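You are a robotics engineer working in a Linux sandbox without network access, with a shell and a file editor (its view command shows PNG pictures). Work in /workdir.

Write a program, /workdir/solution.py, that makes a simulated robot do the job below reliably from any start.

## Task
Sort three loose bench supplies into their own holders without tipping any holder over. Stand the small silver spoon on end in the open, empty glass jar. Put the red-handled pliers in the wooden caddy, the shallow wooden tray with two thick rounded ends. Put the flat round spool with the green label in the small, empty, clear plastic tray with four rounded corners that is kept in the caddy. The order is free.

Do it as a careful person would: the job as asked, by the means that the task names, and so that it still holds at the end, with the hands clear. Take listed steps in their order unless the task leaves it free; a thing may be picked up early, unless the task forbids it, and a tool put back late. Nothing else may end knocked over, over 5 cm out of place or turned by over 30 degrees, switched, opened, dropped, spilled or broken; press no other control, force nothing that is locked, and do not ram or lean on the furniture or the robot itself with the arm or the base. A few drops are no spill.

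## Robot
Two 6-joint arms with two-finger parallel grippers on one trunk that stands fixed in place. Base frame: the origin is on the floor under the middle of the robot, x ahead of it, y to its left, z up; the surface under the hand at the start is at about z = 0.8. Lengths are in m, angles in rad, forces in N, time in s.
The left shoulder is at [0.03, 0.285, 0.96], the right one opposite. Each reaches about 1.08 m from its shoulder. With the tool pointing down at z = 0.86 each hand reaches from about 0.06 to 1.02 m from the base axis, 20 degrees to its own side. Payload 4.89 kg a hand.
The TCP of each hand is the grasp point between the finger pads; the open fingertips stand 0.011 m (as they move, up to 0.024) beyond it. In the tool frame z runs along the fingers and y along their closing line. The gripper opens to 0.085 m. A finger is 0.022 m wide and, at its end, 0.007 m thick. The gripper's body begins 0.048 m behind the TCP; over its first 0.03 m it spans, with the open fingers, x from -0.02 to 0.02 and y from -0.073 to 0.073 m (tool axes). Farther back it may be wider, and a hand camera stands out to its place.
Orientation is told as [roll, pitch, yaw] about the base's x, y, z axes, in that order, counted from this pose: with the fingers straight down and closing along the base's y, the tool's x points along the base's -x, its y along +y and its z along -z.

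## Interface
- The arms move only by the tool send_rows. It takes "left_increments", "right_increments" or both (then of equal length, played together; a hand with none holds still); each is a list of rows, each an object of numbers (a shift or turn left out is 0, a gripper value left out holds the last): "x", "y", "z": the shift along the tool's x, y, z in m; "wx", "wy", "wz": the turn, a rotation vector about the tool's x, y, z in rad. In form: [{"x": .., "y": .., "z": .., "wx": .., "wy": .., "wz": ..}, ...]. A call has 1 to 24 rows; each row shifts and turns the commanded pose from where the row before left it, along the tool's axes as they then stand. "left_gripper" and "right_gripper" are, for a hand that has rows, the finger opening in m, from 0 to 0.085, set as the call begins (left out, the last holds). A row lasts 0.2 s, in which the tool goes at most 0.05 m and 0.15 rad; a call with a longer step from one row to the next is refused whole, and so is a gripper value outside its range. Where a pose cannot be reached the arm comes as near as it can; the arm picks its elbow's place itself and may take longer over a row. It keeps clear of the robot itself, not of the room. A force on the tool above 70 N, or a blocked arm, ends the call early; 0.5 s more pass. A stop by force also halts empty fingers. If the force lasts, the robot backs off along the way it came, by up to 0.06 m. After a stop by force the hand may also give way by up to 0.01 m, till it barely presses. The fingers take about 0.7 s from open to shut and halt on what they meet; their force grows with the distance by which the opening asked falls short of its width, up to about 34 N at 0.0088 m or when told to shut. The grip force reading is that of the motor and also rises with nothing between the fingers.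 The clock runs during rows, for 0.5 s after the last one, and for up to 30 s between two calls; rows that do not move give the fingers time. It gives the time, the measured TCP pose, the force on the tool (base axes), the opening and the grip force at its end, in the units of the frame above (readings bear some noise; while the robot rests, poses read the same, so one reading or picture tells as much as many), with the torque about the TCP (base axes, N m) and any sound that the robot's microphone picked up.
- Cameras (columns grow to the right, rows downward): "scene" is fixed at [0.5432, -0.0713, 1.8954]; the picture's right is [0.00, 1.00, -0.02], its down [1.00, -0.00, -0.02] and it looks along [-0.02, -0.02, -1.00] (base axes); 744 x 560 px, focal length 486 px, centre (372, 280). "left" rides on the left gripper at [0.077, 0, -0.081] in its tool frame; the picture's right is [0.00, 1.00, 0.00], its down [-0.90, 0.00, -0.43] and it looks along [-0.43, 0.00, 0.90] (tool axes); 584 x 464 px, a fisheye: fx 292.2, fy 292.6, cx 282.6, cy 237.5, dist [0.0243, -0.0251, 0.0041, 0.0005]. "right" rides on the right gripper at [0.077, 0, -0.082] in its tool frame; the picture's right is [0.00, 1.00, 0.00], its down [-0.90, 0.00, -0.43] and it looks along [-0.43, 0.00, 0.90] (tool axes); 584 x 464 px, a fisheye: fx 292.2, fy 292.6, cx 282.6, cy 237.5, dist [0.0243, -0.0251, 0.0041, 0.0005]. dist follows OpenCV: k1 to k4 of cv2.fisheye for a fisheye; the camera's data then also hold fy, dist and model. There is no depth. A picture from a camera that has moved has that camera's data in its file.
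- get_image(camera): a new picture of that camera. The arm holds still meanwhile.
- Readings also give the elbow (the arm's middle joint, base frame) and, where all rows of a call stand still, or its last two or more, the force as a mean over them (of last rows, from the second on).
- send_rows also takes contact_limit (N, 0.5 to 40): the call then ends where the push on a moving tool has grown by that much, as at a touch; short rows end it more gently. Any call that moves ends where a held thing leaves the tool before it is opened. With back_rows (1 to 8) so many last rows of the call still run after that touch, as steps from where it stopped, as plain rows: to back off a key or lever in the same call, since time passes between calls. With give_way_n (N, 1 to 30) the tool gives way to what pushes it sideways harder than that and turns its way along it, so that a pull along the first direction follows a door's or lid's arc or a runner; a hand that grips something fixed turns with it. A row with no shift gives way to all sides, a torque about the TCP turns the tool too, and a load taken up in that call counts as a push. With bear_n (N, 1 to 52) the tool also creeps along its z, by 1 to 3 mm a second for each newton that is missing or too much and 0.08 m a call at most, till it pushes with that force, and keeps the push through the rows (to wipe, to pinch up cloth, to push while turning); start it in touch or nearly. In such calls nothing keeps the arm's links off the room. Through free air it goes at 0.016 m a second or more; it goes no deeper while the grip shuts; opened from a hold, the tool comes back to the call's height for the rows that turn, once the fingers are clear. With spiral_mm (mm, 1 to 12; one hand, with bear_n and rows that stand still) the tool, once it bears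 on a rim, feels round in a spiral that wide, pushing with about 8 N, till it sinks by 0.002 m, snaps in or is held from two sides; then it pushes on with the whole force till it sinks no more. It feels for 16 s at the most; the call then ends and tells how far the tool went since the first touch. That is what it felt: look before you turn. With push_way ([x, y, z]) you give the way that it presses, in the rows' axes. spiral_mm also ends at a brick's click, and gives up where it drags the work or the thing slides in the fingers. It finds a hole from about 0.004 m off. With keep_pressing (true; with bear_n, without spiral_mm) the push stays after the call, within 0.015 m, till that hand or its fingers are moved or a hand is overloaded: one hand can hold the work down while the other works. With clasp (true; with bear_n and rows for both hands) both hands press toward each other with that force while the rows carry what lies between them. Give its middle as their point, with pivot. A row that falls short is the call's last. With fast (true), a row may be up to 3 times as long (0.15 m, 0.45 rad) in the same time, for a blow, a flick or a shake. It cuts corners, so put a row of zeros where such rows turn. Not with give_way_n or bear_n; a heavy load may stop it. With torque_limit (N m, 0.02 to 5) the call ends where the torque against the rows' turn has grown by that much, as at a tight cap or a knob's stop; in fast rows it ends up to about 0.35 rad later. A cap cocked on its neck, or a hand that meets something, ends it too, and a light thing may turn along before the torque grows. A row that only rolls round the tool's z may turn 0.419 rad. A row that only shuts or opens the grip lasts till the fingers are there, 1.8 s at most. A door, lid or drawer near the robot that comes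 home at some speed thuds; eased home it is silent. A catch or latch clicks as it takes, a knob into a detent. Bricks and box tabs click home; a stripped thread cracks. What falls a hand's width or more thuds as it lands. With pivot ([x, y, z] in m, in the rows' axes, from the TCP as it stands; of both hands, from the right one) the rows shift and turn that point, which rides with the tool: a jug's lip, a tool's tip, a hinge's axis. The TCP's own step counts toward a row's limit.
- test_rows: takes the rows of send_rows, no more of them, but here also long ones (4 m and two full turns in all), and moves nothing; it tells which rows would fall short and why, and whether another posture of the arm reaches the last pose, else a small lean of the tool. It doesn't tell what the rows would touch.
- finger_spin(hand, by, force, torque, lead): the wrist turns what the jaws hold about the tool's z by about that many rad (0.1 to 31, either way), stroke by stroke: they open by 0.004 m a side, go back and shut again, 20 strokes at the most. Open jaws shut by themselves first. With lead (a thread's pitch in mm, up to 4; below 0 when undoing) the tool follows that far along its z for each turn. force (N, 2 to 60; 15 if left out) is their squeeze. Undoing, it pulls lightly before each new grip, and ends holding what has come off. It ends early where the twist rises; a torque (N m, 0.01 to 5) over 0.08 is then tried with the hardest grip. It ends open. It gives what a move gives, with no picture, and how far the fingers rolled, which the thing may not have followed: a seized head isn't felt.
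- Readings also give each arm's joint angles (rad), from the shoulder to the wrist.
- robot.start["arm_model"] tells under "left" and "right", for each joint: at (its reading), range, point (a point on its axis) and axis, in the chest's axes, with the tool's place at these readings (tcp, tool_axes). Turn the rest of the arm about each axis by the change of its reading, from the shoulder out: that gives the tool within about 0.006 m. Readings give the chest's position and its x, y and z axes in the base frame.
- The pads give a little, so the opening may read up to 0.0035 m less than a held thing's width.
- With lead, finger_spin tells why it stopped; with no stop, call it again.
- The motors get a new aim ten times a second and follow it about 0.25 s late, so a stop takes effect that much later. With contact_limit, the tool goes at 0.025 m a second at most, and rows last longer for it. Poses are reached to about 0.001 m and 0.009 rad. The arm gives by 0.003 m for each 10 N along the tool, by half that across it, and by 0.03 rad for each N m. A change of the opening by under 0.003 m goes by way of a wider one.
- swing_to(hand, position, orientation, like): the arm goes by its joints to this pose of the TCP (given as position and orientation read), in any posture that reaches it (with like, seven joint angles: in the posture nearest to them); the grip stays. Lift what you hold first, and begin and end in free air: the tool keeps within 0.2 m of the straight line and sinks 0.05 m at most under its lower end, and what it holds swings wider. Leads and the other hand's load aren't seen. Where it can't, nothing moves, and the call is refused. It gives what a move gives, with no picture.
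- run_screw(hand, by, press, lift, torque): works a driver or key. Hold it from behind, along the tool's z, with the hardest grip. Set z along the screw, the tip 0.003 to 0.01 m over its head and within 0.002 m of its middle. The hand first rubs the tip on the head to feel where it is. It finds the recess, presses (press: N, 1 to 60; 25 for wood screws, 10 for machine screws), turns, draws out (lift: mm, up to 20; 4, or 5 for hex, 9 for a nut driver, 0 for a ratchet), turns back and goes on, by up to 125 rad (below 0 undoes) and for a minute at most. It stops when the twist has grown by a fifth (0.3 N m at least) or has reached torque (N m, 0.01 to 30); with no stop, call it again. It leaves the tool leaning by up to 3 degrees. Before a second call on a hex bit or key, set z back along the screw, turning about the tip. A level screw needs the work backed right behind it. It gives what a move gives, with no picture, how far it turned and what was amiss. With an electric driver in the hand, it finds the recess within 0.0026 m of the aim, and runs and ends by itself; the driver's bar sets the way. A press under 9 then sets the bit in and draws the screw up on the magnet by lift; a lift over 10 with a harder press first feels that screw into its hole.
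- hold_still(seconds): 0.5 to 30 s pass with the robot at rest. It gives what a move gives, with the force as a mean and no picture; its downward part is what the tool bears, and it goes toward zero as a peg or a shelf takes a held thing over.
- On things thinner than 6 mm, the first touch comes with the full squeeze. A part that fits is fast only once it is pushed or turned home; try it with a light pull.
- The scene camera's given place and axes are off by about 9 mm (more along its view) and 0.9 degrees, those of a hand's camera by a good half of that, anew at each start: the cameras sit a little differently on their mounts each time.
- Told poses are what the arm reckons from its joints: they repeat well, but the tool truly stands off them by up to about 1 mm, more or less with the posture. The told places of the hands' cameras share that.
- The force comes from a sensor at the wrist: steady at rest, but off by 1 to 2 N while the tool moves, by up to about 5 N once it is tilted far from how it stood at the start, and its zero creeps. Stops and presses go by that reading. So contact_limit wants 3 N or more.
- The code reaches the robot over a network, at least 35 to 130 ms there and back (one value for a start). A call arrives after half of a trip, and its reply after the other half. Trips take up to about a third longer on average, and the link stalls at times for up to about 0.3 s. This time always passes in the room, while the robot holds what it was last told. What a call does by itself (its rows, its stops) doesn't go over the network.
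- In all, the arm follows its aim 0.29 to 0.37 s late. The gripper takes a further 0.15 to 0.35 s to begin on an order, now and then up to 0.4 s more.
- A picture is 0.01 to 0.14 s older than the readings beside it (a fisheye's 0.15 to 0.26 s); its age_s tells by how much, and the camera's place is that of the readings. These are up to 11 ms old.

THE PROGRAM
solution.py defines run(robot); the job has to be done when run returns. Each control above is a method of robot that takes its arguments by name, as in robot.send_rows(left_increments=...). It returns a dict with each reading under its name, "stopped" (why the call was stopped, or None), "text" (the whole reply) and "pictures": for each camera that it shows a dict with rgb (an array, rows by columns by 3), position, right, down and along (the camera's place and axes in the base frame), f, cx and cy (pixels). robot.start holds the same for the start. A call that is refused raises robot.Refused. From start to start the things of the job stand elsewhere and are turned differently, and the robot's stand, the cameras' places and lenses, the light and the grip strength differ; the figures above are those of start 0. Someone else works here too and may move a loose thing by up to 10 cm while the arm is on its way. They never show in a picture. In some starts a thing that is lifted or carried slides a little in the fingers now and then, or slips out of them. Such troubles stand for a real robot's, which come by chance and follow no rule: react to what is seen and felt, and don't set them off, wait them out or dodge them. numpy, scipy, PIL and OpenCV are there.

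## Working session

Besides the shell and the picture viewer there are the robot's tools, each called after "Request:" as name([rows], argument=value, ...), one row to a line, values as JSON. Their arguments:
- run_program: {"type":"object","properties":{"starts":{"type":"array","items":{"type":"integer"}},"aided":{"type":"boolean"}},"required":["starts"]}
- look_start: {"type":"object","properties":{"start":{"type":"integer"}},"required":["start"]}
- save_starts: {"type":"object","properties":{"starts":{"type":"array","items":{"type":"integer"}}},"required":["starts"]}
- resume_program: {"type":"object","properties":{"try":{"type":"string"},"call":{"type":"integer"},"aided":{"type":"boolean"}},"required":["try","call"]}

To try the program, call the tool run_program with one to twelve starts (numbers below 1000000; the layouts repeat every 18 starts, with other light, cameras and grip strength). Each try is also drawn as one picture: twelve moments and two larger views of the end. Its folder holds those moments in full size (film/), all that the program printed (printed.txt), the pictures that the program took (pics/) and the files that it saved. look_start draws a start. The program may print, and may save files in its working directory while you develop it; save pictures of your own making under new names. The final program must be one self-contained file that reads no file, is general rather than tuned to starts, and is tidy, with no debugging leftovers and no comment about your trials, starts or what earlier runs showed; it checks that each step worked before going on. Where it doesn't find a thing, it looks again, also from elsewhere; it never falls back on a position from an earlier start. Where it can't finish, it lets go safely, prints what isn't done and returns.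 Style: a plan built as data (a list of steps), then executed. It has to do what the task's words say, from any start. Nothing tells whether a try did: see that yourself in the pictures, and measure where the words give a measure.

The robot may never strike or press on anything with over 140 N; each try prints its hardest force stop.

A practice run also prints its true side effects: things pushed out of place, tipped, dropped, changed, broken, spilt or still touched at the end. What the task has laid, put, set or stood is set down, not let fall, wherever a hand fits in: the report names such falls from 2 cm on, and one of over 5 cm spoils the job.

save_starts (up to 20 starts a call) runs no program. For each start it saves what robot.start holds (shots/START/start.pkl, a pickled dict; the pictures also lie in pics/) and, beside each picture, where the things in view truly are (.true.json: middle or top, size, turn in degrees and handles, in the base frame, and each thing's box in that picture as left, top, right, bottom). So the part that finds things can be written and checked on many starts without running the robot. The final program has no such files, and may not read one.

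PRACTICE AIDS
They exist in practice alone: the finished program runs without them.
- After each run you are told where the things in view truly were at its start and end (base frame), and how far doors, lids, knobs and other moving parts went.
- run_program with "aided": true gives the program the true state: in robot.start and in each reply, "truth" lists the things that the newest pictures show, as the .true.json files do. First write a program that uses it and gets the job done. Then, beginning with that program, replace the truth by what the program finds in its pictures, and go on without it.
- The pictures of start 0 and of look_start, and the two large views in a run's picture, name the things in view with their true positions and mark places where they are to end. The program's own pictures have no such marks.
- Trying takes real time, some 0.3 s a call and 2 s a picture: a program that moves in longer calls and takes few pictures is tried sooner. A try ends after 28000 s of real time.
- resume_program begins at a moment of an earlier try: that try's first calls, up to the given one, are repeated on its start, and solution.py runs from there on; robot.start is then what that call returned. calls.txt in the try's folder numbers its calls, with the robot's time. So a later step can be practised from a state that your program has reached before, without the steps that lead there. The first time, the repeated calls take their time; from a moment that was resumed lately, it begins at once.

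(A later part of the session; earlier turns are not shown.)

View /workdir/pics/m79.png

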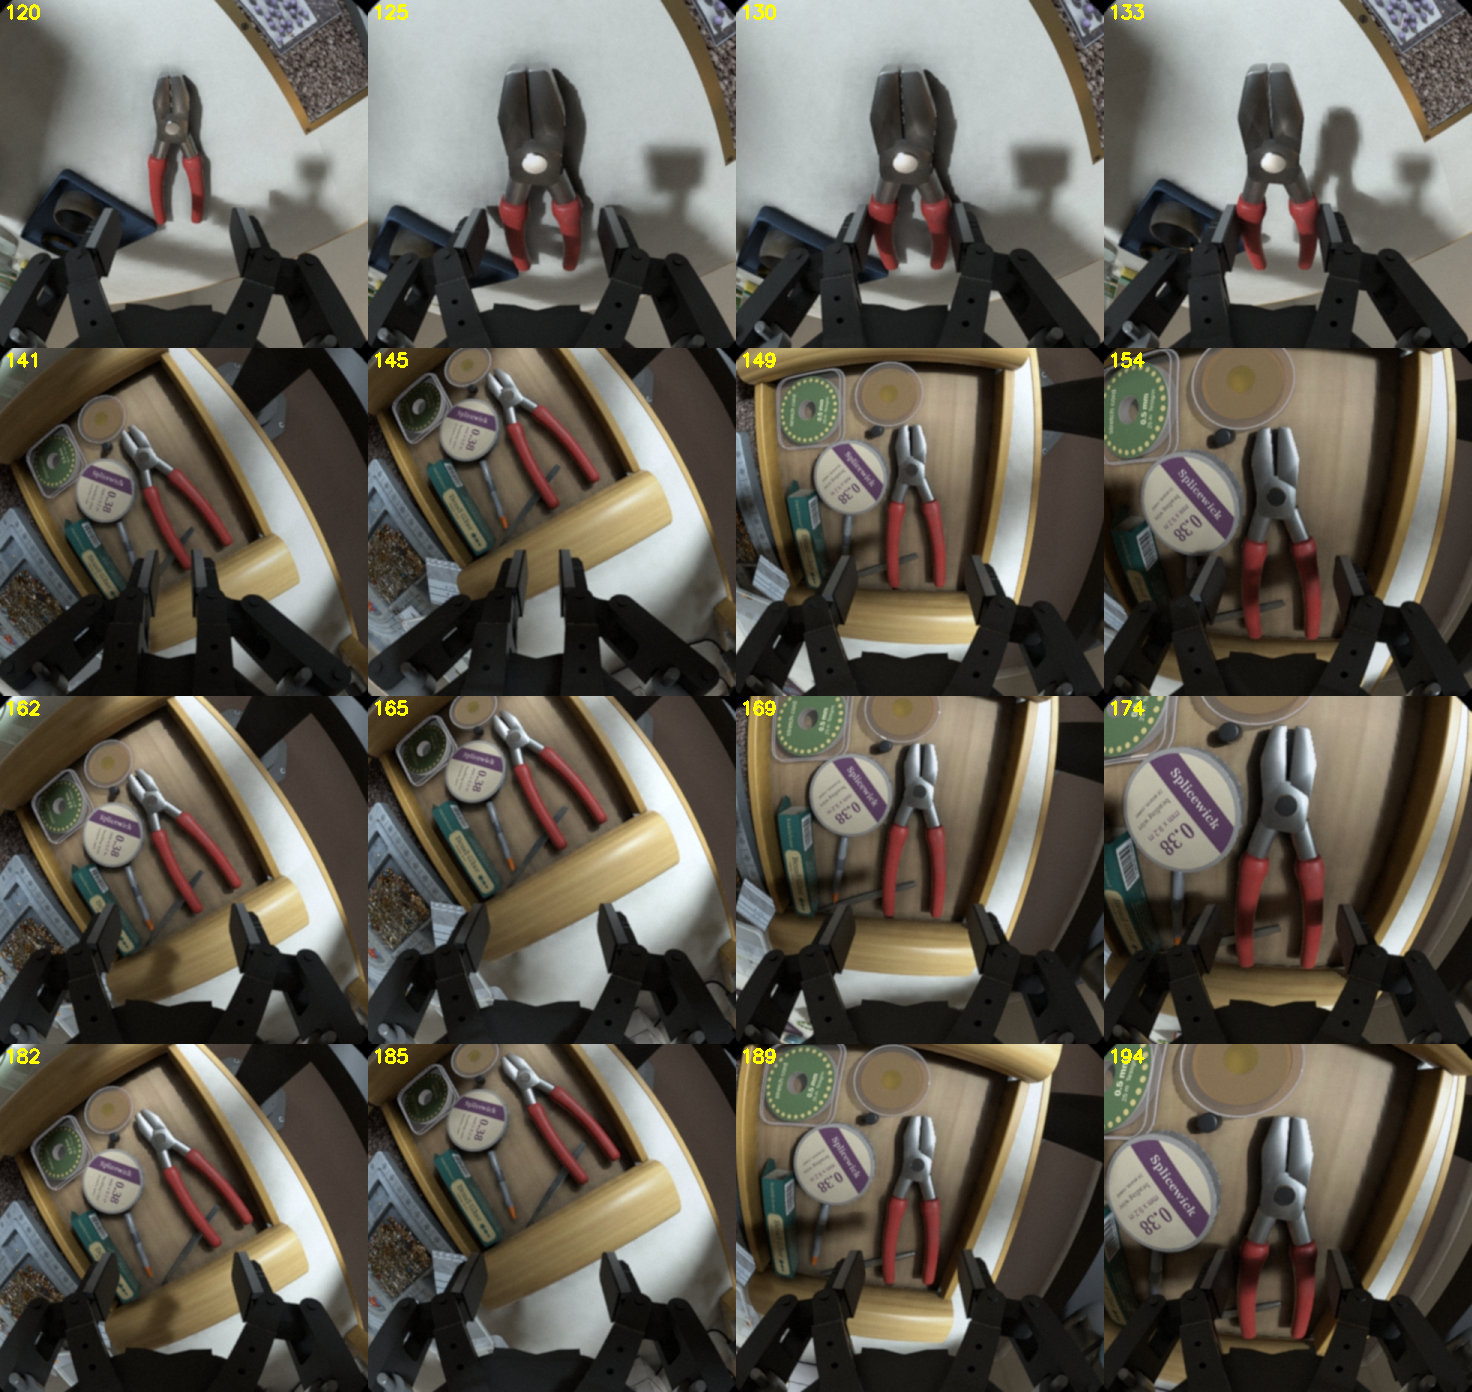

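```bash
cd /workdir; ls; wc -l src/*; md5sum sol_v18.py sol_final.py solution.py; cat src/80_work.py
```

```text
build.sh
caltest.py
capmap.py
core0.py
det.py
dev2.py
dev3.py
devlib.py
ed.py
final.sh
lg.sh
log.txt
mont.py
mos.py
pics
runs
shots
sol_dev.py
sol_final.py
sol_v18.py
solution.py
src
st.py
st2.py
start0
stats_grasp.py
tab.py
w.py
   84 src/10_head.py
   23 src/15_dev.py
  134 src/20_arm.py
  156 src/30_view.py
   80 src/40_map.py
  156 src/50_fit.py
  174 src/60_things.py
  279 src/70_plan.py
  586 src/80_work.py
 1672 total
f9f672b33479451bc85917cc2fc09146  sol_v18.py
f9f672b33479451bc85917cc2fc09146  sol_final.py
0b50a2045dc2cd302dd2f5c6d1bff9a2  solution.py

# ---------------------------------------------------------------- the work

# Camera places over the bench: x, y, z, and the camera's side and the pitch in degrees.
ROW = [(0.23, -0.14, 1.17, 180, 22), (0.29, -0.20, 1.17, 180, 20), (0.355, -0.14, 1.17, 180, 15),
       (0.42, -0.20, 1.17, 180, 10), (0.485, -0.14, 1.17, 180, 5), (0.55, -0.20, 1.17, 180, 0),
       (0.615, -0.14, 1.17, 180, 0), (0.68, -0.20, 1.16, 180, -5), (0.745, -0.13, 1.15, 180, -15),
       (0.80, -0.19, 1.12, 180, -20)]
TOUR = [(0.55, -0.28, 1.12, -90, 0), (0.36, -0.28, 1.14, -100, 10), *ROW, (0.72, -0.02, 1.12, 90, 0),
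        (0.48, 0.0, 1.12, 90, -15), (0.50, 0.15, 1.12, 170, 15), (0.36, 0.13, 1.12, 180, -5)]
NEARBY_VIEWS = [(0.24, [(0, 0), (0.04, 0.06)]), (0.28, [(0.11, -0.07), (-0.09, -0.06), (-0.04, 0.12)])]
CADDY_VIEWS = np.array([(-0.09, -0.03, 0), (-0.035, 0.03, 0), (0.025, -0.03, 0), (0.08, 0.03, 0)])
PARKED = frame([0.45, 0.48, 1.25], tool_axes(rad(200)))
REGIONS = {BOARD: ((0.1, -0.6), (0.8, 0.1)), CLEANER: ((0.2, -0.6), (1.0, 0.1)), CADDY: ((0.15, -0.2), (0.85, 0.5))}
WORKTOP = ((0.13, -0.42), (1.2, 0.2))
LOOKOUTS = {TRAY: (0.065, 0, 0.085), JAR: (0.035, 0.05, 0.15)}   # in the tool frame
SLIDES = {SPOOL: (0.003, 0.001, 0.003, 0.03, 0.06, 0), PLIERS: (0.004, 0.001, 0.003, 0.03, 0.06, 0.02),
          SPOON: (0.004, 0.001, 0.003, 0.03, 0.06, 0.02)}
SEAT_SEARCH = [(0, 0), (0, 0.0018), (0, -0.0018), (0.0025, 0), (-0.0025, 0), (0, 0)]     # in the tray's axes


def camera_at(position, side, pitch):
    axes = tool_axes(side, pitch)
    return frame(position - axes @ CAMERA[:3, 3], axes)


class Worker:
    """Does the steps of the plan with the right hand, and keeps what it has seen."""

    def __init__(self, robot):
        self.arm, self.idle = Arm(robot, "right"), Arm(robot, "left")
        self.mount = np.zeros(6)
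        self.points = np.zeros((0, 3))      # on edges that belong to none of the things
        self.poses = {}
        self.lost = set()                   # things that are not where they were last seen
        self.placed = set()                 # things that have been let into their holders
        self.tried = []                     # poses of the hand at which it has taken or failed to lay a thing
        self.bare = []                      # places of the bench where something has lain
        self.thing = self.grasp = None      # what the hand holds, and how
        self.sight = None                   # the pose in the tool frame in which it appears to the camera
        self.seen = []  #DEV

    # ------------------------------------------------------------ looking

    def missing(self, thing):
        return thing not in self.poses or thing in self.lost

    def look(self):
        picture = self.arm.picture()
        self.seen.append((self.arm.pose, self.arm.width))  #DEV
        dump("seen", dict(seen=self.seen, mount=self.mount))  #DEV
        dbg("  look", len(self.seen) - 1)  #DEV
        return View(picture, self.arm.width, self.mount)

    def tour(self):
        views = []
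        for *position, side, pitch in TOUR:
            goal = camera_at(position, rad(side), rad(pitch))
            if self.poses and not views:
                self.travel(goal)
            else:
                self.go(goal)
            views.append(self.look())
        return views

    def close_tour(self):
        return [self.look_down(np.array([x, y, BENCH]), 0.22)
                for x in np.arange(0.28, 1.1, 0.13) for y in (-0.22, -0.06)]

    def look_down(self, spot, height):
        """A view from as nearly above a spot as the arm reaches."""
        inward = unit((self.arm.linkage.foot - spot) * [1, 1, 0])
        planner = self.planner()
        for rise, pull in itertools.product((0, 0.04, 0.08), sorted(np.arange(-0.2, 0.4, 0.02), key=abs)):
            goal = camera_at([*(spot + pull * inward)[:2], BENCH + height + rise], np.arctan2(inward[1], inward[0]),
                             rad(15) - np.arctan2(pull, height))
            if planner.gap(goal, self.arm.width, self.grasp and self.grasp.pose) > 0.02:
                self.travel(goal)
                return self.look()
        raise Trouble("the camera cannot be brought over the place")

    def find(self, thing, views, low, high):
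        """Search a region for a thing and note its pose; tells whether it was found."""
        options = candidates(thing, views, low, high)
        if thing in (SPOON, JAR):
            taken = [apply(self.poses[other], other.body[::9])[:, :2]
                     for other in (SPOOL, PLIERS) if other in self.poses]
            core = np.array([0.047 * (thing is SPOON), 0, 0])
            options = [(pose, rating) for pose, rating in options
                       if all(np.linalg.norm(body - apply(pose, core)[:2], axis=1).min() > 0.008 for body in taken)]
        if not self.missing(thing):
            pose, rating = settle(thing, views, self.poses[thing], 0.003)
            options.append((pose, rating + (0.15 if pose[2, 3] > thing.rest + 0.003 else 0.04)))
        elif thing in self.lost and thing in GRASPS:
            covers = self.planner(thing).covers
            raised = [propped(thing, nearest(views, pose[:3, 3], 5), pose) for pose, _ in options[:3] if covers(pose)]
            dbg(" propped", [(round(float(r), 2), show(p)) for p, r in raised[:1]])  #DEV
            options += [(pose, rating - 0.04) for pose, rating in raised if pose[2, 3] > thing.rest + 0.003]
        options.sort(key=lambda option: -option[1])
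        dbg(" find", thing.name, len(views), [(round(float(r), 2), show(p)) for p, r in options[:1]], [round(float(r), 2) for p, r in options], "moved", thing in self.poses and options and round(apart(thing, options[0][0], self.poses[thing]) * 1e3, 1))  #DEV
        if not options or options[0][1] < thing.least:
            return False
        first = thing not in self.poses
        self.poses[thing] = options[0][0]
        self.lost.discard(thing)
        if first and thing in (SPOOL, PLIERS, SPOON, JAR):
            self.bare.append(self.poses[thing][:3, 3])
            self.points = self.without(thing, self.points)
        return True

    def surroundings(self, thing, reach):
        around = reach + abs(thing.body[:, :2]).max() + 0.02
        return self.poses[thing][:2, 3] - around, self.poses[thing][:2, 3] + around

    def find_near(self, thing, views):
        return self.find(thing, views, *self.surroundings(thing, 0.12))

    def searches(self, thing):
        """Views from more and more places, each time with the region that they cover."""
        if thing in self.poses:
            spot, views = self.poses[thing][:3, 3], []
            for height, offsets in NEARBY_VIEWS:
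                views += [self.look_down(spot + [*offset, 0], height) for offset in offsets]
                yield views, *self.surroundings(thing, height - 0.1)
        for tour in (self.tour, self.close_tour) if thing in self.poses else (self.close_tour, self.tour):
            yield tour(), *REGIONS.get(thing, WORKTOP)

    def hunt(self, thing):
        self.lost.add(thing)
        for search in self.searches(thing):
            if self.find(thing, *search) or thing is PLIERS and self.shut_pliers(*search):
                return
        raise DeadEnd(f"no {thing.name} in sight")

    def locate(self, thing):
        if self.missing(thing):
            self.hunt(thing)

    def shut_pliers(self, views, low, high):
        """Search a region for open pliers and pinch their handles together; tells whether there were any."""
        pose, rating = max((option for form in GAPING for option in candidates(form, views, low, high)),
                           key=lambda option: option[1])
        dbg(" gaping", round(rating, 2), show(pose))  #DEV
        if rating < GAPING[0].least:
            return False
        self.poses[PLIERS] = pose
        grasp = self.planner(PLIERS).reachable(list(shutting_grasps()))[0][1]
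        self.travel(backed(pose @ grasp.pose, HOVER), grasp.opening)
        if self.lower(pose @ grasp.pose) > 0.0045:
            raise Trouble("the fingers met something over the open pliers")
        self.arm.grip(0)
        self.arm.grip(grasp.opening - 0.012)
        self.go(backed(self.arm.pose, HOVER), step=0.015)
        self.lost.discard(PLIERS)
        return True

    def without(self, thing, points):
        body = apply(self.poses[thing], thing.body[::5])
        beside = cKDTree(body[:, :2]).query(points[:, :2])[0] > 0.012
        return points[beside | (points[:, 2] > body[:, 2].max() + 0.015)]

    def fit_held(self, view, pose, spread):
        cues = SPOON_RIM if self.thing is SPOON else self.thing.fine
        return refine(self.thing, [view], pose, spread, cues, 0.01)

    def see_taken(self, view):
        """Measure how the shutting fingers have shifted the thing, and note how it looks between them."""
        spread = [0.002 * (self.thing is not PLIERS), 0.002, 0, 0, 0, 0.04]
        pose = self.fit_held(view, view.tool @ inv(self.grasp.pose), spread)[0]
        dbg(" taken", show(self.grasp.pose @ inv(view.tool) @ pose))  #DEV
        self.grasp = self.grasp._replace(pose=inv(pose) @ view.tool)
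        self.sight = inv(view.tool) @ self.fit_held(view, pose, SLIDES[self.thing])[0]

    def see_held(self, view):
        """Follow the thing if it has slid in the fingers; tells how far it has."""
        self.check_hold()
        expected, spread = view.tool @ self.sight, np.array(SLIDES[self.thing])
        unmoved = self.fit_held(view, expected, spread / 10)[1]
        pose, rating = max([self.fit_held(view, expected, spread),
                            self.fit_held(view, fit(self.thing.rough, [view], expected, 3 * spread)[0], spread / 2)],
                           key=lambda option: option[1])
        dbg(" held", self.thing.name, round(unmoved, 2), round(rating, 2), "change", show(inv(expected) @ pose))  #DEV
        slid = apart(self.thing, pose, expected)
        if rating < max(unmoved + min(0.04 + 8 * slid, 0.2), 0.8 * self.thing.least):
            return 0.0
        self.sight = inv(view.tool) @ pose
        self.grasp = self.grasp._replace(pose=inv(pose) @ expected @ self.grasp.pose)
        return slid

    # ------------------------------------------------------------ moving

    def planner(self, thing=None):
        return Planner(self.arm.linkage, self.points, self.poses, thing or self.thing, self.tried)

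    def go(self, *goals, **options):
        """Move, and make sure that nothing was met and nothing was lost."""
        stopped = self.arm.move(*goals, **options)
        self.check_hold()
        if stopped:
            raise Trouble("the hand met something on its way")

    def travel(self, goal, width=None):
        widest = max(width or 0, self.arm.width)
        corners = self.planner().route(self.arm.pose, goal, widest, self.grasp and self.grasp.pose)
        self.go(*corners, step=0.03 if self.thing else 0.04, width=width)

    def lower(self, goal):
        """Feel the way to a pose; tells how far short of it the hand was stopped."""
        way = goal[:3, 3] - self.arm.pose[:3, 3]
        near = shifted(goal, -0.006 * unit(way))
        stopped = np.linalg.norm(way) > 0.01 and self.arm.move(near, step=0.005, touch=4)
        stopped = stopped or self.arm.move(goal, step=0.0015, touch=4)
        self.check_hold()
        return (goal[:3, 3] - self.arm.pose[:3, 3]) @ unit(way) if stopped else 0.0

    def check_hold(self):
        if self.thing and self.arm.width < 0.001:
            thing = self.thing
            self.put_note()
            self.lost.add(thing)
            self.arm.grip(0.02)
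            raise Trouble(f"the {thing.name} slipped out of the fingers")

    def put_note(self):
        """Note that the thing is no longer held, but lies below the hand."""
        pose = self.arm.pose @ inv(self.grasp.pose)
        self.poses[self.thing] = frame([*pose[:2, 3], BENCH], turn(UP * yaw(pose) * (self.thing is not SPOOL)))
        self.thing = self.grasp = None

    def release(self, slack):
        self.arm.grip(self.arm.width + slack)
        self.leave()

    def leave(self):
        self.put_note()
        self.go(backed(self.arm.pose, HOVER), step=0.012)

    def over(self, pose, height):
        """The hand's pose that has the held thing, or else the fingertips, so high over a pose of that thing."""
        return shifted(pose, UP * (height + max(0, tips_below(self.grasp.pose, self.arm.width)))) @ self.grasp.pose

    # ------------------------------------------------------------ steps

    def survey_bench(self):
        self.idle.move(PARKED)
        views = self.tour()
        self.mount = calibrate(views)
        for view in views:
            view.correct(self.mount)
        self.points = relief_points([view for view, place in zip(views, TOUR) if place in ROW])
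        for thing in (BOARD, CLEANER, CADDY, SPOOL, PLIERS, SPOON, JAR):
            self.find(thing, views, *REGIONS.get(thing, WORKTOP))

    def survey_caddy(self):
        self.locate(CADDY)
        views = [self.look_down(spot, 0.25) for spot in apply(self.poses[CADDY], CADDY_VIEWS)]
        if not self.find_near(CADDY, views):
            self.hunt(CADDY)
            raise Trouble("the caddy was not where it had been")
        caddy = self.poses[CADDY]
        inner, outer = apply(inv(caddy), relief_points(views)), apply(inv(caddy), self.points)
        inner = inner[(abs(inner[:, :2]) < CADDY_INSIDE - 0.01).all(1) & (inner[:, 2] > 0.012) & (inner[:, 2] < 0.038)]
        inner = inner[cKDTree(inner).query(inner, k=14)[0][:, -1] < 0.005]
        outer = outer[(abs(outer[:, :2]) > CADDY.body[:, :2].max(0) + 0.008).any(1)]
        self.points = apply(caddy, np.vstack([inner, outer, floor_marks(views, caddy)]))
        dump("map", dict(points=self.points, poses={t.name: p for t, p in self.poses.items()}))  #DEV
        if not self.find(TRAY, views, caddy[:2, 3] - 0.17, caddy[:2, 3] + 0.17):
            self.poses[TRAY] = frame([*caddy[:2, 3], TRAY.rest])
            self.lost.add(TRAY)

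    def nudge(self, thing):
        """Push a thing that the fingers cannot take toward the open part of the bench."""
        start, end = self.planner(thing).push(np.mean(self.bare, 0))
        dbg(" push", show(start), show(end))  #DEV
        self.travel(backed(start, HOVER), 0)
        self.lost.add(thing)
        if self.lower(start) > 0.0045:
            raise Trouble(f"the fingers met something beside the {thing.name}")
        self.arm.move(end, step=0.004, touch=15)
        self.go(backed(self.arm.pose, HOVER), step=0.012)

    def approach(self, thing):
        """Bring the open hand over a thing and see it once more from there; gives the grasp."""
        for _ in range(4):
            self.locate(thing)
            try:
                grasp, before = self.planner(thing).grasp(), self.poses[thing]
            except DeadEnd:
                self.nudge(thing)
                continue
            dbg(" grasp", thing.name, round(grasp.cost, 1), show(grasp.pose), grasp.opening, grasp.direct)  #DEV
            self.travel(backed(before @ grasp.pose, HOVER), grasp.opening)
            if not self.find_near(thing, [self.look()]):
                self.lost.add(thing)
            elif apart(thing, before, self.poses[thing]) < 0.012:
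                self.poses[thing] = halfway(before, self.poses[thing])
                return grasp
        raise Trouble(f"could not keep the {thing.name} in sight")

    def take(self, thing):
        """Pick a thing up, after a last look before the fingers shut."""
        grasp = self.approach(thing)
        goal = self.poses[thing] @ grasp.pose
        fresh = not self.planner().repeats(goal)
        self.tried.append(goal)
        self.lost.add(thing)
        self.go(backed(goal, 0.05), step=0.015)
        if self.lower(goal) > 0.0045:
            raise Trouble(f"the fingers met something over the {thing.name}")
        pose, rating = settle(thing, [self.look()], self.poses[thing], 0.003)
        dbg(" bottom", round(rating, 2), show(inv(self.poses[thing]) @ pose))  #DEV
        if rating < 0.6 * thing.least or apart(thing, pose, self.poses[thing]) > 0.011:
            raise Trouble(f"no {thing.name} between the fingers")
        across = goal[:3, 1] * (inv(goal) @ pose @ grasp.pose)[1, 3]
        self.poses[thing] = shifted(self.poses[thing], across)
        self.lower(shifted(goal, across - 0.002 * UP * (thing is SPOON)))
        self.arm.grip(0)
        shallow = (self.arm.pose - goal)[2, 3] > 0.0035
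        dbg(" rise", round((self.arm.pose - goal)[2, 3], 4))  #DEV
        if shallow and fresh or not max(0.6 * grasp.width, grasp.width - 0.007) < self.arm.width < grasp.width + 0.006:
            self.arm.grip(grasp.opening)
            raise Trouble(f"the fingers did not shut well on the {thing.name}")
        self.lost.discard(thing)
        self.thing = thing
        self.grasp = grasp._replace(pose=inv(self.poses[thing]) @ self.arm.pose, direct=grasp.direct and not shallow)
        self.see_taken(self.look())
        self.go(backed(self.arm.pose, LIFT), step=0.012)
        self.see_held(self.look())

    def set_aside(self):
        """Lay what the hand holds on a bare spot of the bench."""
        if not self.thing:
            return
        self.placed.discard(self.thing)
        pose = self.planner().spare_place(self.grasp.pose, self.arm.width, np.array(self.bare))[1]
        if pose is None:
            raise Trouble(f"there is no bare spot for the {self.thing.name}")
        dbg(" aside", show(pose))  #DEV
        self.travel(shifted(pose, 0.04 * UP) @ self.grasp.pose)
        self.see_held(self.look())
        self.lower(self.over(pose, -0.003))
        self.release(0.015)

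    def fetch(self, thing, holder):
        """Get a thing into the hand in such a way that it can go into its holder."""
        self.placed.discard(thing)
        if self.thing is not thing:
            self.set_aside()
        if self.missing(CADDY) and holder is not JAR:
            self.survey_caddy()
        self.locate(holder)
        for _ in range(3):
            if not self.thing:
                self.take(thing)
            if self.grasp.direct and self.planner().place(self.grasp.pose, self.arm.width)[1] is not None:
                return
            self.set_aside()
        raise Trouble(f"no grasp of the {thing.name} suits the {holder.name}")

    def place(self):
        pose, way = self.planner().place(self.grasp.pose, self.arm.width)[1:]
        if pose is None:
            raise Trouble(f"the {self.thing.name} cannot be put in as it is held")
        dbg(" place", show(pose))  #DEV
        return pose, way

    def carry(self, thing, holder):
        """Bring the thing to its holder, and make sure of the holder's place."""
        for _ in range(3):
            tool, before = self.place()[0] @ self.grasp.pose, self.poses[holder]
            axes = turn(np.cross(UP, tool[:3, 2]) * (holder is JAR)) @ tool[:3, :3]
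            lowest, gap = frame(before[:3, 3] - axes @ LOOKOUTS[holder], axes), self.planner().gap
            lookouts = (shifted(lowest, rise * UP) for rise in np.arange(0, 0.15, 0.01))
            lookout = next((each for each in lookouts if gap(each, self.arm.width, self.grasp.pose) > 0.017), None)
            if lookout is None:
                view = self.look_down(before[:3, 3] + [0, 0.05, 0], 0.26)
            else:
                self.travel(lookout)
                view = self.look()
            self.see_held(view)
            if not self.find_near(holder, [view]):
                self.hunt(holder)
            elif np.linalg.norm((before - self.poses[holder])[:3, 3]) < 0.012:
                return
        raise Trouble(f"could not keep the {holder.name} in sight while carrying the {thing.name}")

    def seat_spool(self, spool, tray):
        """Let the spool into the tray until the fingertips are at its rim, and let go."""
        pose = self.place()[0]
        self.placed.add(spool)
        self.travel(pose @ self.grasp.pose)
        rim = frame(self.poses[tray][:3, 3] + TRAY_HEIGHT * UP, pose[:3, :3])
        self.go(self.over(rim, 0.022), step=0.008)
        for aside in np.array(SEAT_SEARCH) @ self.poses[tray][:3, :2].T:
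            self.go(self.over(shifted(rim, aside), 0.011), step=0.005, touch=4)
            view = self.look()
            self.see_held(view)
            self.check_under(tray, view)
            below = tips_below(self.grasp.pose, self.arm.width)
            if below > DEEPEST_HOLD:
                break
            aim = shifted(rim, aside * (below < -0.002))
            for height in (0.006, 0.003):
                self.go(self.over(aim, height), step=0.003, touch=4)
            short = self.lower(self.over(aim, 0.0005 + min(0, below)))
            self.see_held(self.look())
            held = inv(rim) @ self.arm.pose @ inv(self.grasp.pose)
            heights = apply(held, spool.outline[:90])[:, 2]
            aligned = np.ptp(heights) < 0.003 and np.hypot(*held[:2, 3]) < 0.001
            dbg(" depth", np.round([below, heights.min(), heights.max(), short], 4), show(held))  #DEV
            if short < 0.002 and heights.max() < (DEEPEST_HOLD + 0.001 if aligned else -0.0012):
                if self.let_in():
                    return
                break
        self.go(shifted(self.arm.pose, 0.04 * UP), step=0.01)
        self.set_aside()
        raise Trouble("the spool does not get past the tray's rim")

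    def let_in(self):
        """Open the fingers over the tray, but take the spool again if it stays on the rim; tells whether it is gone."""
        width = self.arm.width
        self.arm.grip(width + 0.0045)
        if not self.spool_in_tray([self.look()])[1]:
            self.arm.grip(width - 0.009)
            if self.arm.width > width - 0.004:
                return False
        self.leave()
        return True

    def spool_in_tray(self, views):
        """The spool's pose, and whether it lies on the tray's floor."""
        seat = frame(self.poses[TRAY][:3, 3] + 0.001 * UP)
        pose, rating = refine(SPOOL, views, seat, [0.003, 0.003, 0.003, 0.06, 0.06, 0])
        off = (pose - seat)[:3, 3]
        dbg(" seated", round(rating, 2), show(inv(seat) @ pose))  #DEV
        seated = np.hypot(*off[:2]) < 0.007 and off[2] < 0.005 and pose[2, 2] > np.cos(rad(6))
        return pose, seated and rating > SPOOL.least

    def check_under(self, holder, view):
        rating = settle(holder, [view], self.poses[holder], 0.003)[1]
        dbg(" under", holder.name, round(rating, 2))  #DEV
        if rating < 0.14:
            self.lost.add(holder)
            raise Trouble(f"the {holder.name} is not under the hand")

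    def hover(self, holder):
        """Come to the mouth of the holder; gives the pose in which the thing is to rest."""
        for _ in range(4):
            pose, way = self.place()
            self.travel(shifted(pose, way) @ self.grasp.pose)
            view = self.look()
            self.check_under(holder, view)
            if self.see_held(view) < 0.004:
                self.go(shifted(pose, way) @ self.grasp.pose, step=0.01)
                return pose
        raise Trouble(f"the fingers keep letting the {self.thing.name} slide")

    def lay_pliers(self, pliers, caddy):
        pose = self.hover(caddy)
        top = self.arm.pose
        self.placed.add(pliers)
        if self.lower(self.over(pose, -0.008)) > 0.018:
            self.tried.append(self.arm.pose)
            self.go(top, step=0.015)
            raise Trouble("the pliers do not get down to the caddy's floor")
        self.release(0.01)

    def stand_spoon(self, spoon, jar):
        self.placed.add(spoon)
        pose = self.hover(jar)
        top = self.arm.pose
        if self.lower(shifted(pose, -0.004 * UP) @ self.grasp.pose) > 0.014:
            self.go(top, step=0.015)
            self.lost.add(jar)
            raise Trouble("the spoon does not get down to the jar's floor")
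        self.release(0.012)
        self.poses[spoon] = pose

    def confirm(self, thing, pose, right):
        """Take note of what a check has found."""
        dbg(" check", thing.name, show(pose), right)  #DEV
        if not right:
            self.placed.discard(thing)
            self.lost.add(thing)
            raise Trouble(f"no {thing.name} seen in the holder")
        self.lost.discard(thing)
        self.poses[thing] = pose

    def views_of(self, thing, height, offsets=((0, 0), (-0.05, 0.04))):
        return [self.look_down(self.poses[thing][:3, 3] + [*offset, 0], height) for offset in offsets]

    def check_spool(self, spool, tray):
        views = self.views_of(tray, 0.2)
        self.poses[tray] = settle(tray, views, self.poses[tray])[0]
        self.confirm(spool, *self.spool_in_tray(views))

    def check_pliers(self, pliers, caddy):
        pose = shifted(self.poses[pliers], UP * (CADDY_FLOOR - self.poses[pliers][2, 3]))
        pose, rating = refine(pliers, self.views_of(pliers, 0.24), pose, [0.005, 0.005, 0.002, 0.04, 0.04, 0.08])
        inside = (abs(apply(inv(self.poses[caddy]) @ pose, pliers.outline)[:, :2]) < CADDY_INSIDE + 0.006).all()
        dbg(" rating", round(rating, 2), show(inv(self.poses[caddy]) @ pose))  #DEV
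        self.confirm(pliers, pose, rating > 0.7 * pliers.least and inside and pose[2, 3] < CADDY_FLOOR + 0.016)

    def check_spoon(self, spoon, jar):
        views = self.views_of(jar, 0.25, ((0, 0.07), (0, -0.05), (-0.08, 0.01)))
        stand, jar_rating = settle(jar, views, self.poses[jar], 0.003)
        poses = np.array([in_jar(stand[:3, 3], bearing, lean, 0.018)
                          for bearing in rad(np.arange(0, 360, 4)) for lean in rad(np.arange(12, 34, 3))])
        pose, rating = fit(SPOON_RIM, views, poses[rate(SPOON_RIM, views, poses).argmax()],
                           [0.003, 0.002, 0.002, 0.2, 0.03, 0.03])
        dbg(" rating", round(rating, 2), "jar", round(jar_rating, 2))  #DEV
        self.confirm(spoon, pose, rating > 0.14 and jar_rating > 0.4 * jar.least)

    def regain(self):
        """Get the hand into free air after a step has failed."""
        if self.arm.pose[2, 3] < BENCH + 0.11:
            self.arm.move(backed(self.arm.pose, HOVER), step=0.012)

    def withdraw(self):
        self.set_aside()
        self.travel(MIDWAY)


def floor_marks(views, caddy):
    """Points, in the caddy's frame, on the flat things that differ in hue from its floor."""
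    points = Grid(0.008 - CADDY_INSIDE, CADDY_INSIDE - 0.008, 0.002).at(CADDY_FLOOR - BENCH + 0.003)
    votes = 0
    for view in views:
        colours, clear = view.sample(apply(caddy, points), view.logs)
        warmth = blend(colours, 1, 0, -1)
        votes = votes + clear * np.where(warmth < 0.62 * np.median(warmth[clear]), 1, -1)
    return points[ndimage.binary_opening(votes > 0, np.ones((2, 2)))] - 0.003 * UP


# ---------------------------------------------------------------- the plan

Step = collections.namedtuple("Step", "text actions check things attempts")

SORTING = [
    Step("put the spool in the clear tray",
         [Worker.fetch, Worker.carry, Worker.seat_spool], Worker.check_spool, (SPOOL, TRAY), 8),
    Step("put the pliers in the caddy",
         [Worker.fetch, Worker.lay_pliers], Worker.check_pliers, (PLIERS, CADDY), 8),
    Step("stand the spoon in the jar",
         [Worker.fetch, Worker.carry, Worker.stand_spoon], Worker.check_spoon, (SPOON, JAR), 8),
]
PLAN = [
    Step("survey the bench", [Worker.survey_bench], None, (), 2),
    Step("find the jar, so as to keep clear of it", [Worker.locate], None, (JAR,), 2),
    Step("look into the caddy", [Worker.survey_caddy], None, (), 2),
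    *SORTING,
    *SORTING,       # the second time, what is in its holder is only checked
    Step("take the hand away", [Worker.withdraw], None, (), 2),
]


def perform(worker, step, faults):
    """Go through a step's actions, from the first again if one fails; gives the last trouble, or None."""
    trouble = None
    for _ in range(step.attempts):
        try:
            for action in [] if (worker.placed - {worker.thing}).intersection(step.things) else step.actions:
                dbg("==", action.__name__, [t.name for t in step.things])  #DEV
                action(worker, *step.things)
            if step.check:
                step.check(worker, *step.things)
            return None
        except faults as error:
            trouble = error
            print(f"{step.text}: {error}")
            dbg("!!", error)  #DEV
            with contextlib.suppress(*faults):
                worker.regain()
            if isinstance(error, DeadEnd):
                break
    with contextlib.suppress(*faults):
        worker.set_aside()
    return trouble


def run(robot):
    worker = Worker(robot)
    troubles = {step.text: perform(worker, step, (Trouble, robot.Refused)) for step in PLAN}
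    for text, trouble in troubles.items():
        if trouble:
            print(f"Not done: {text} ({trouble}).")
```

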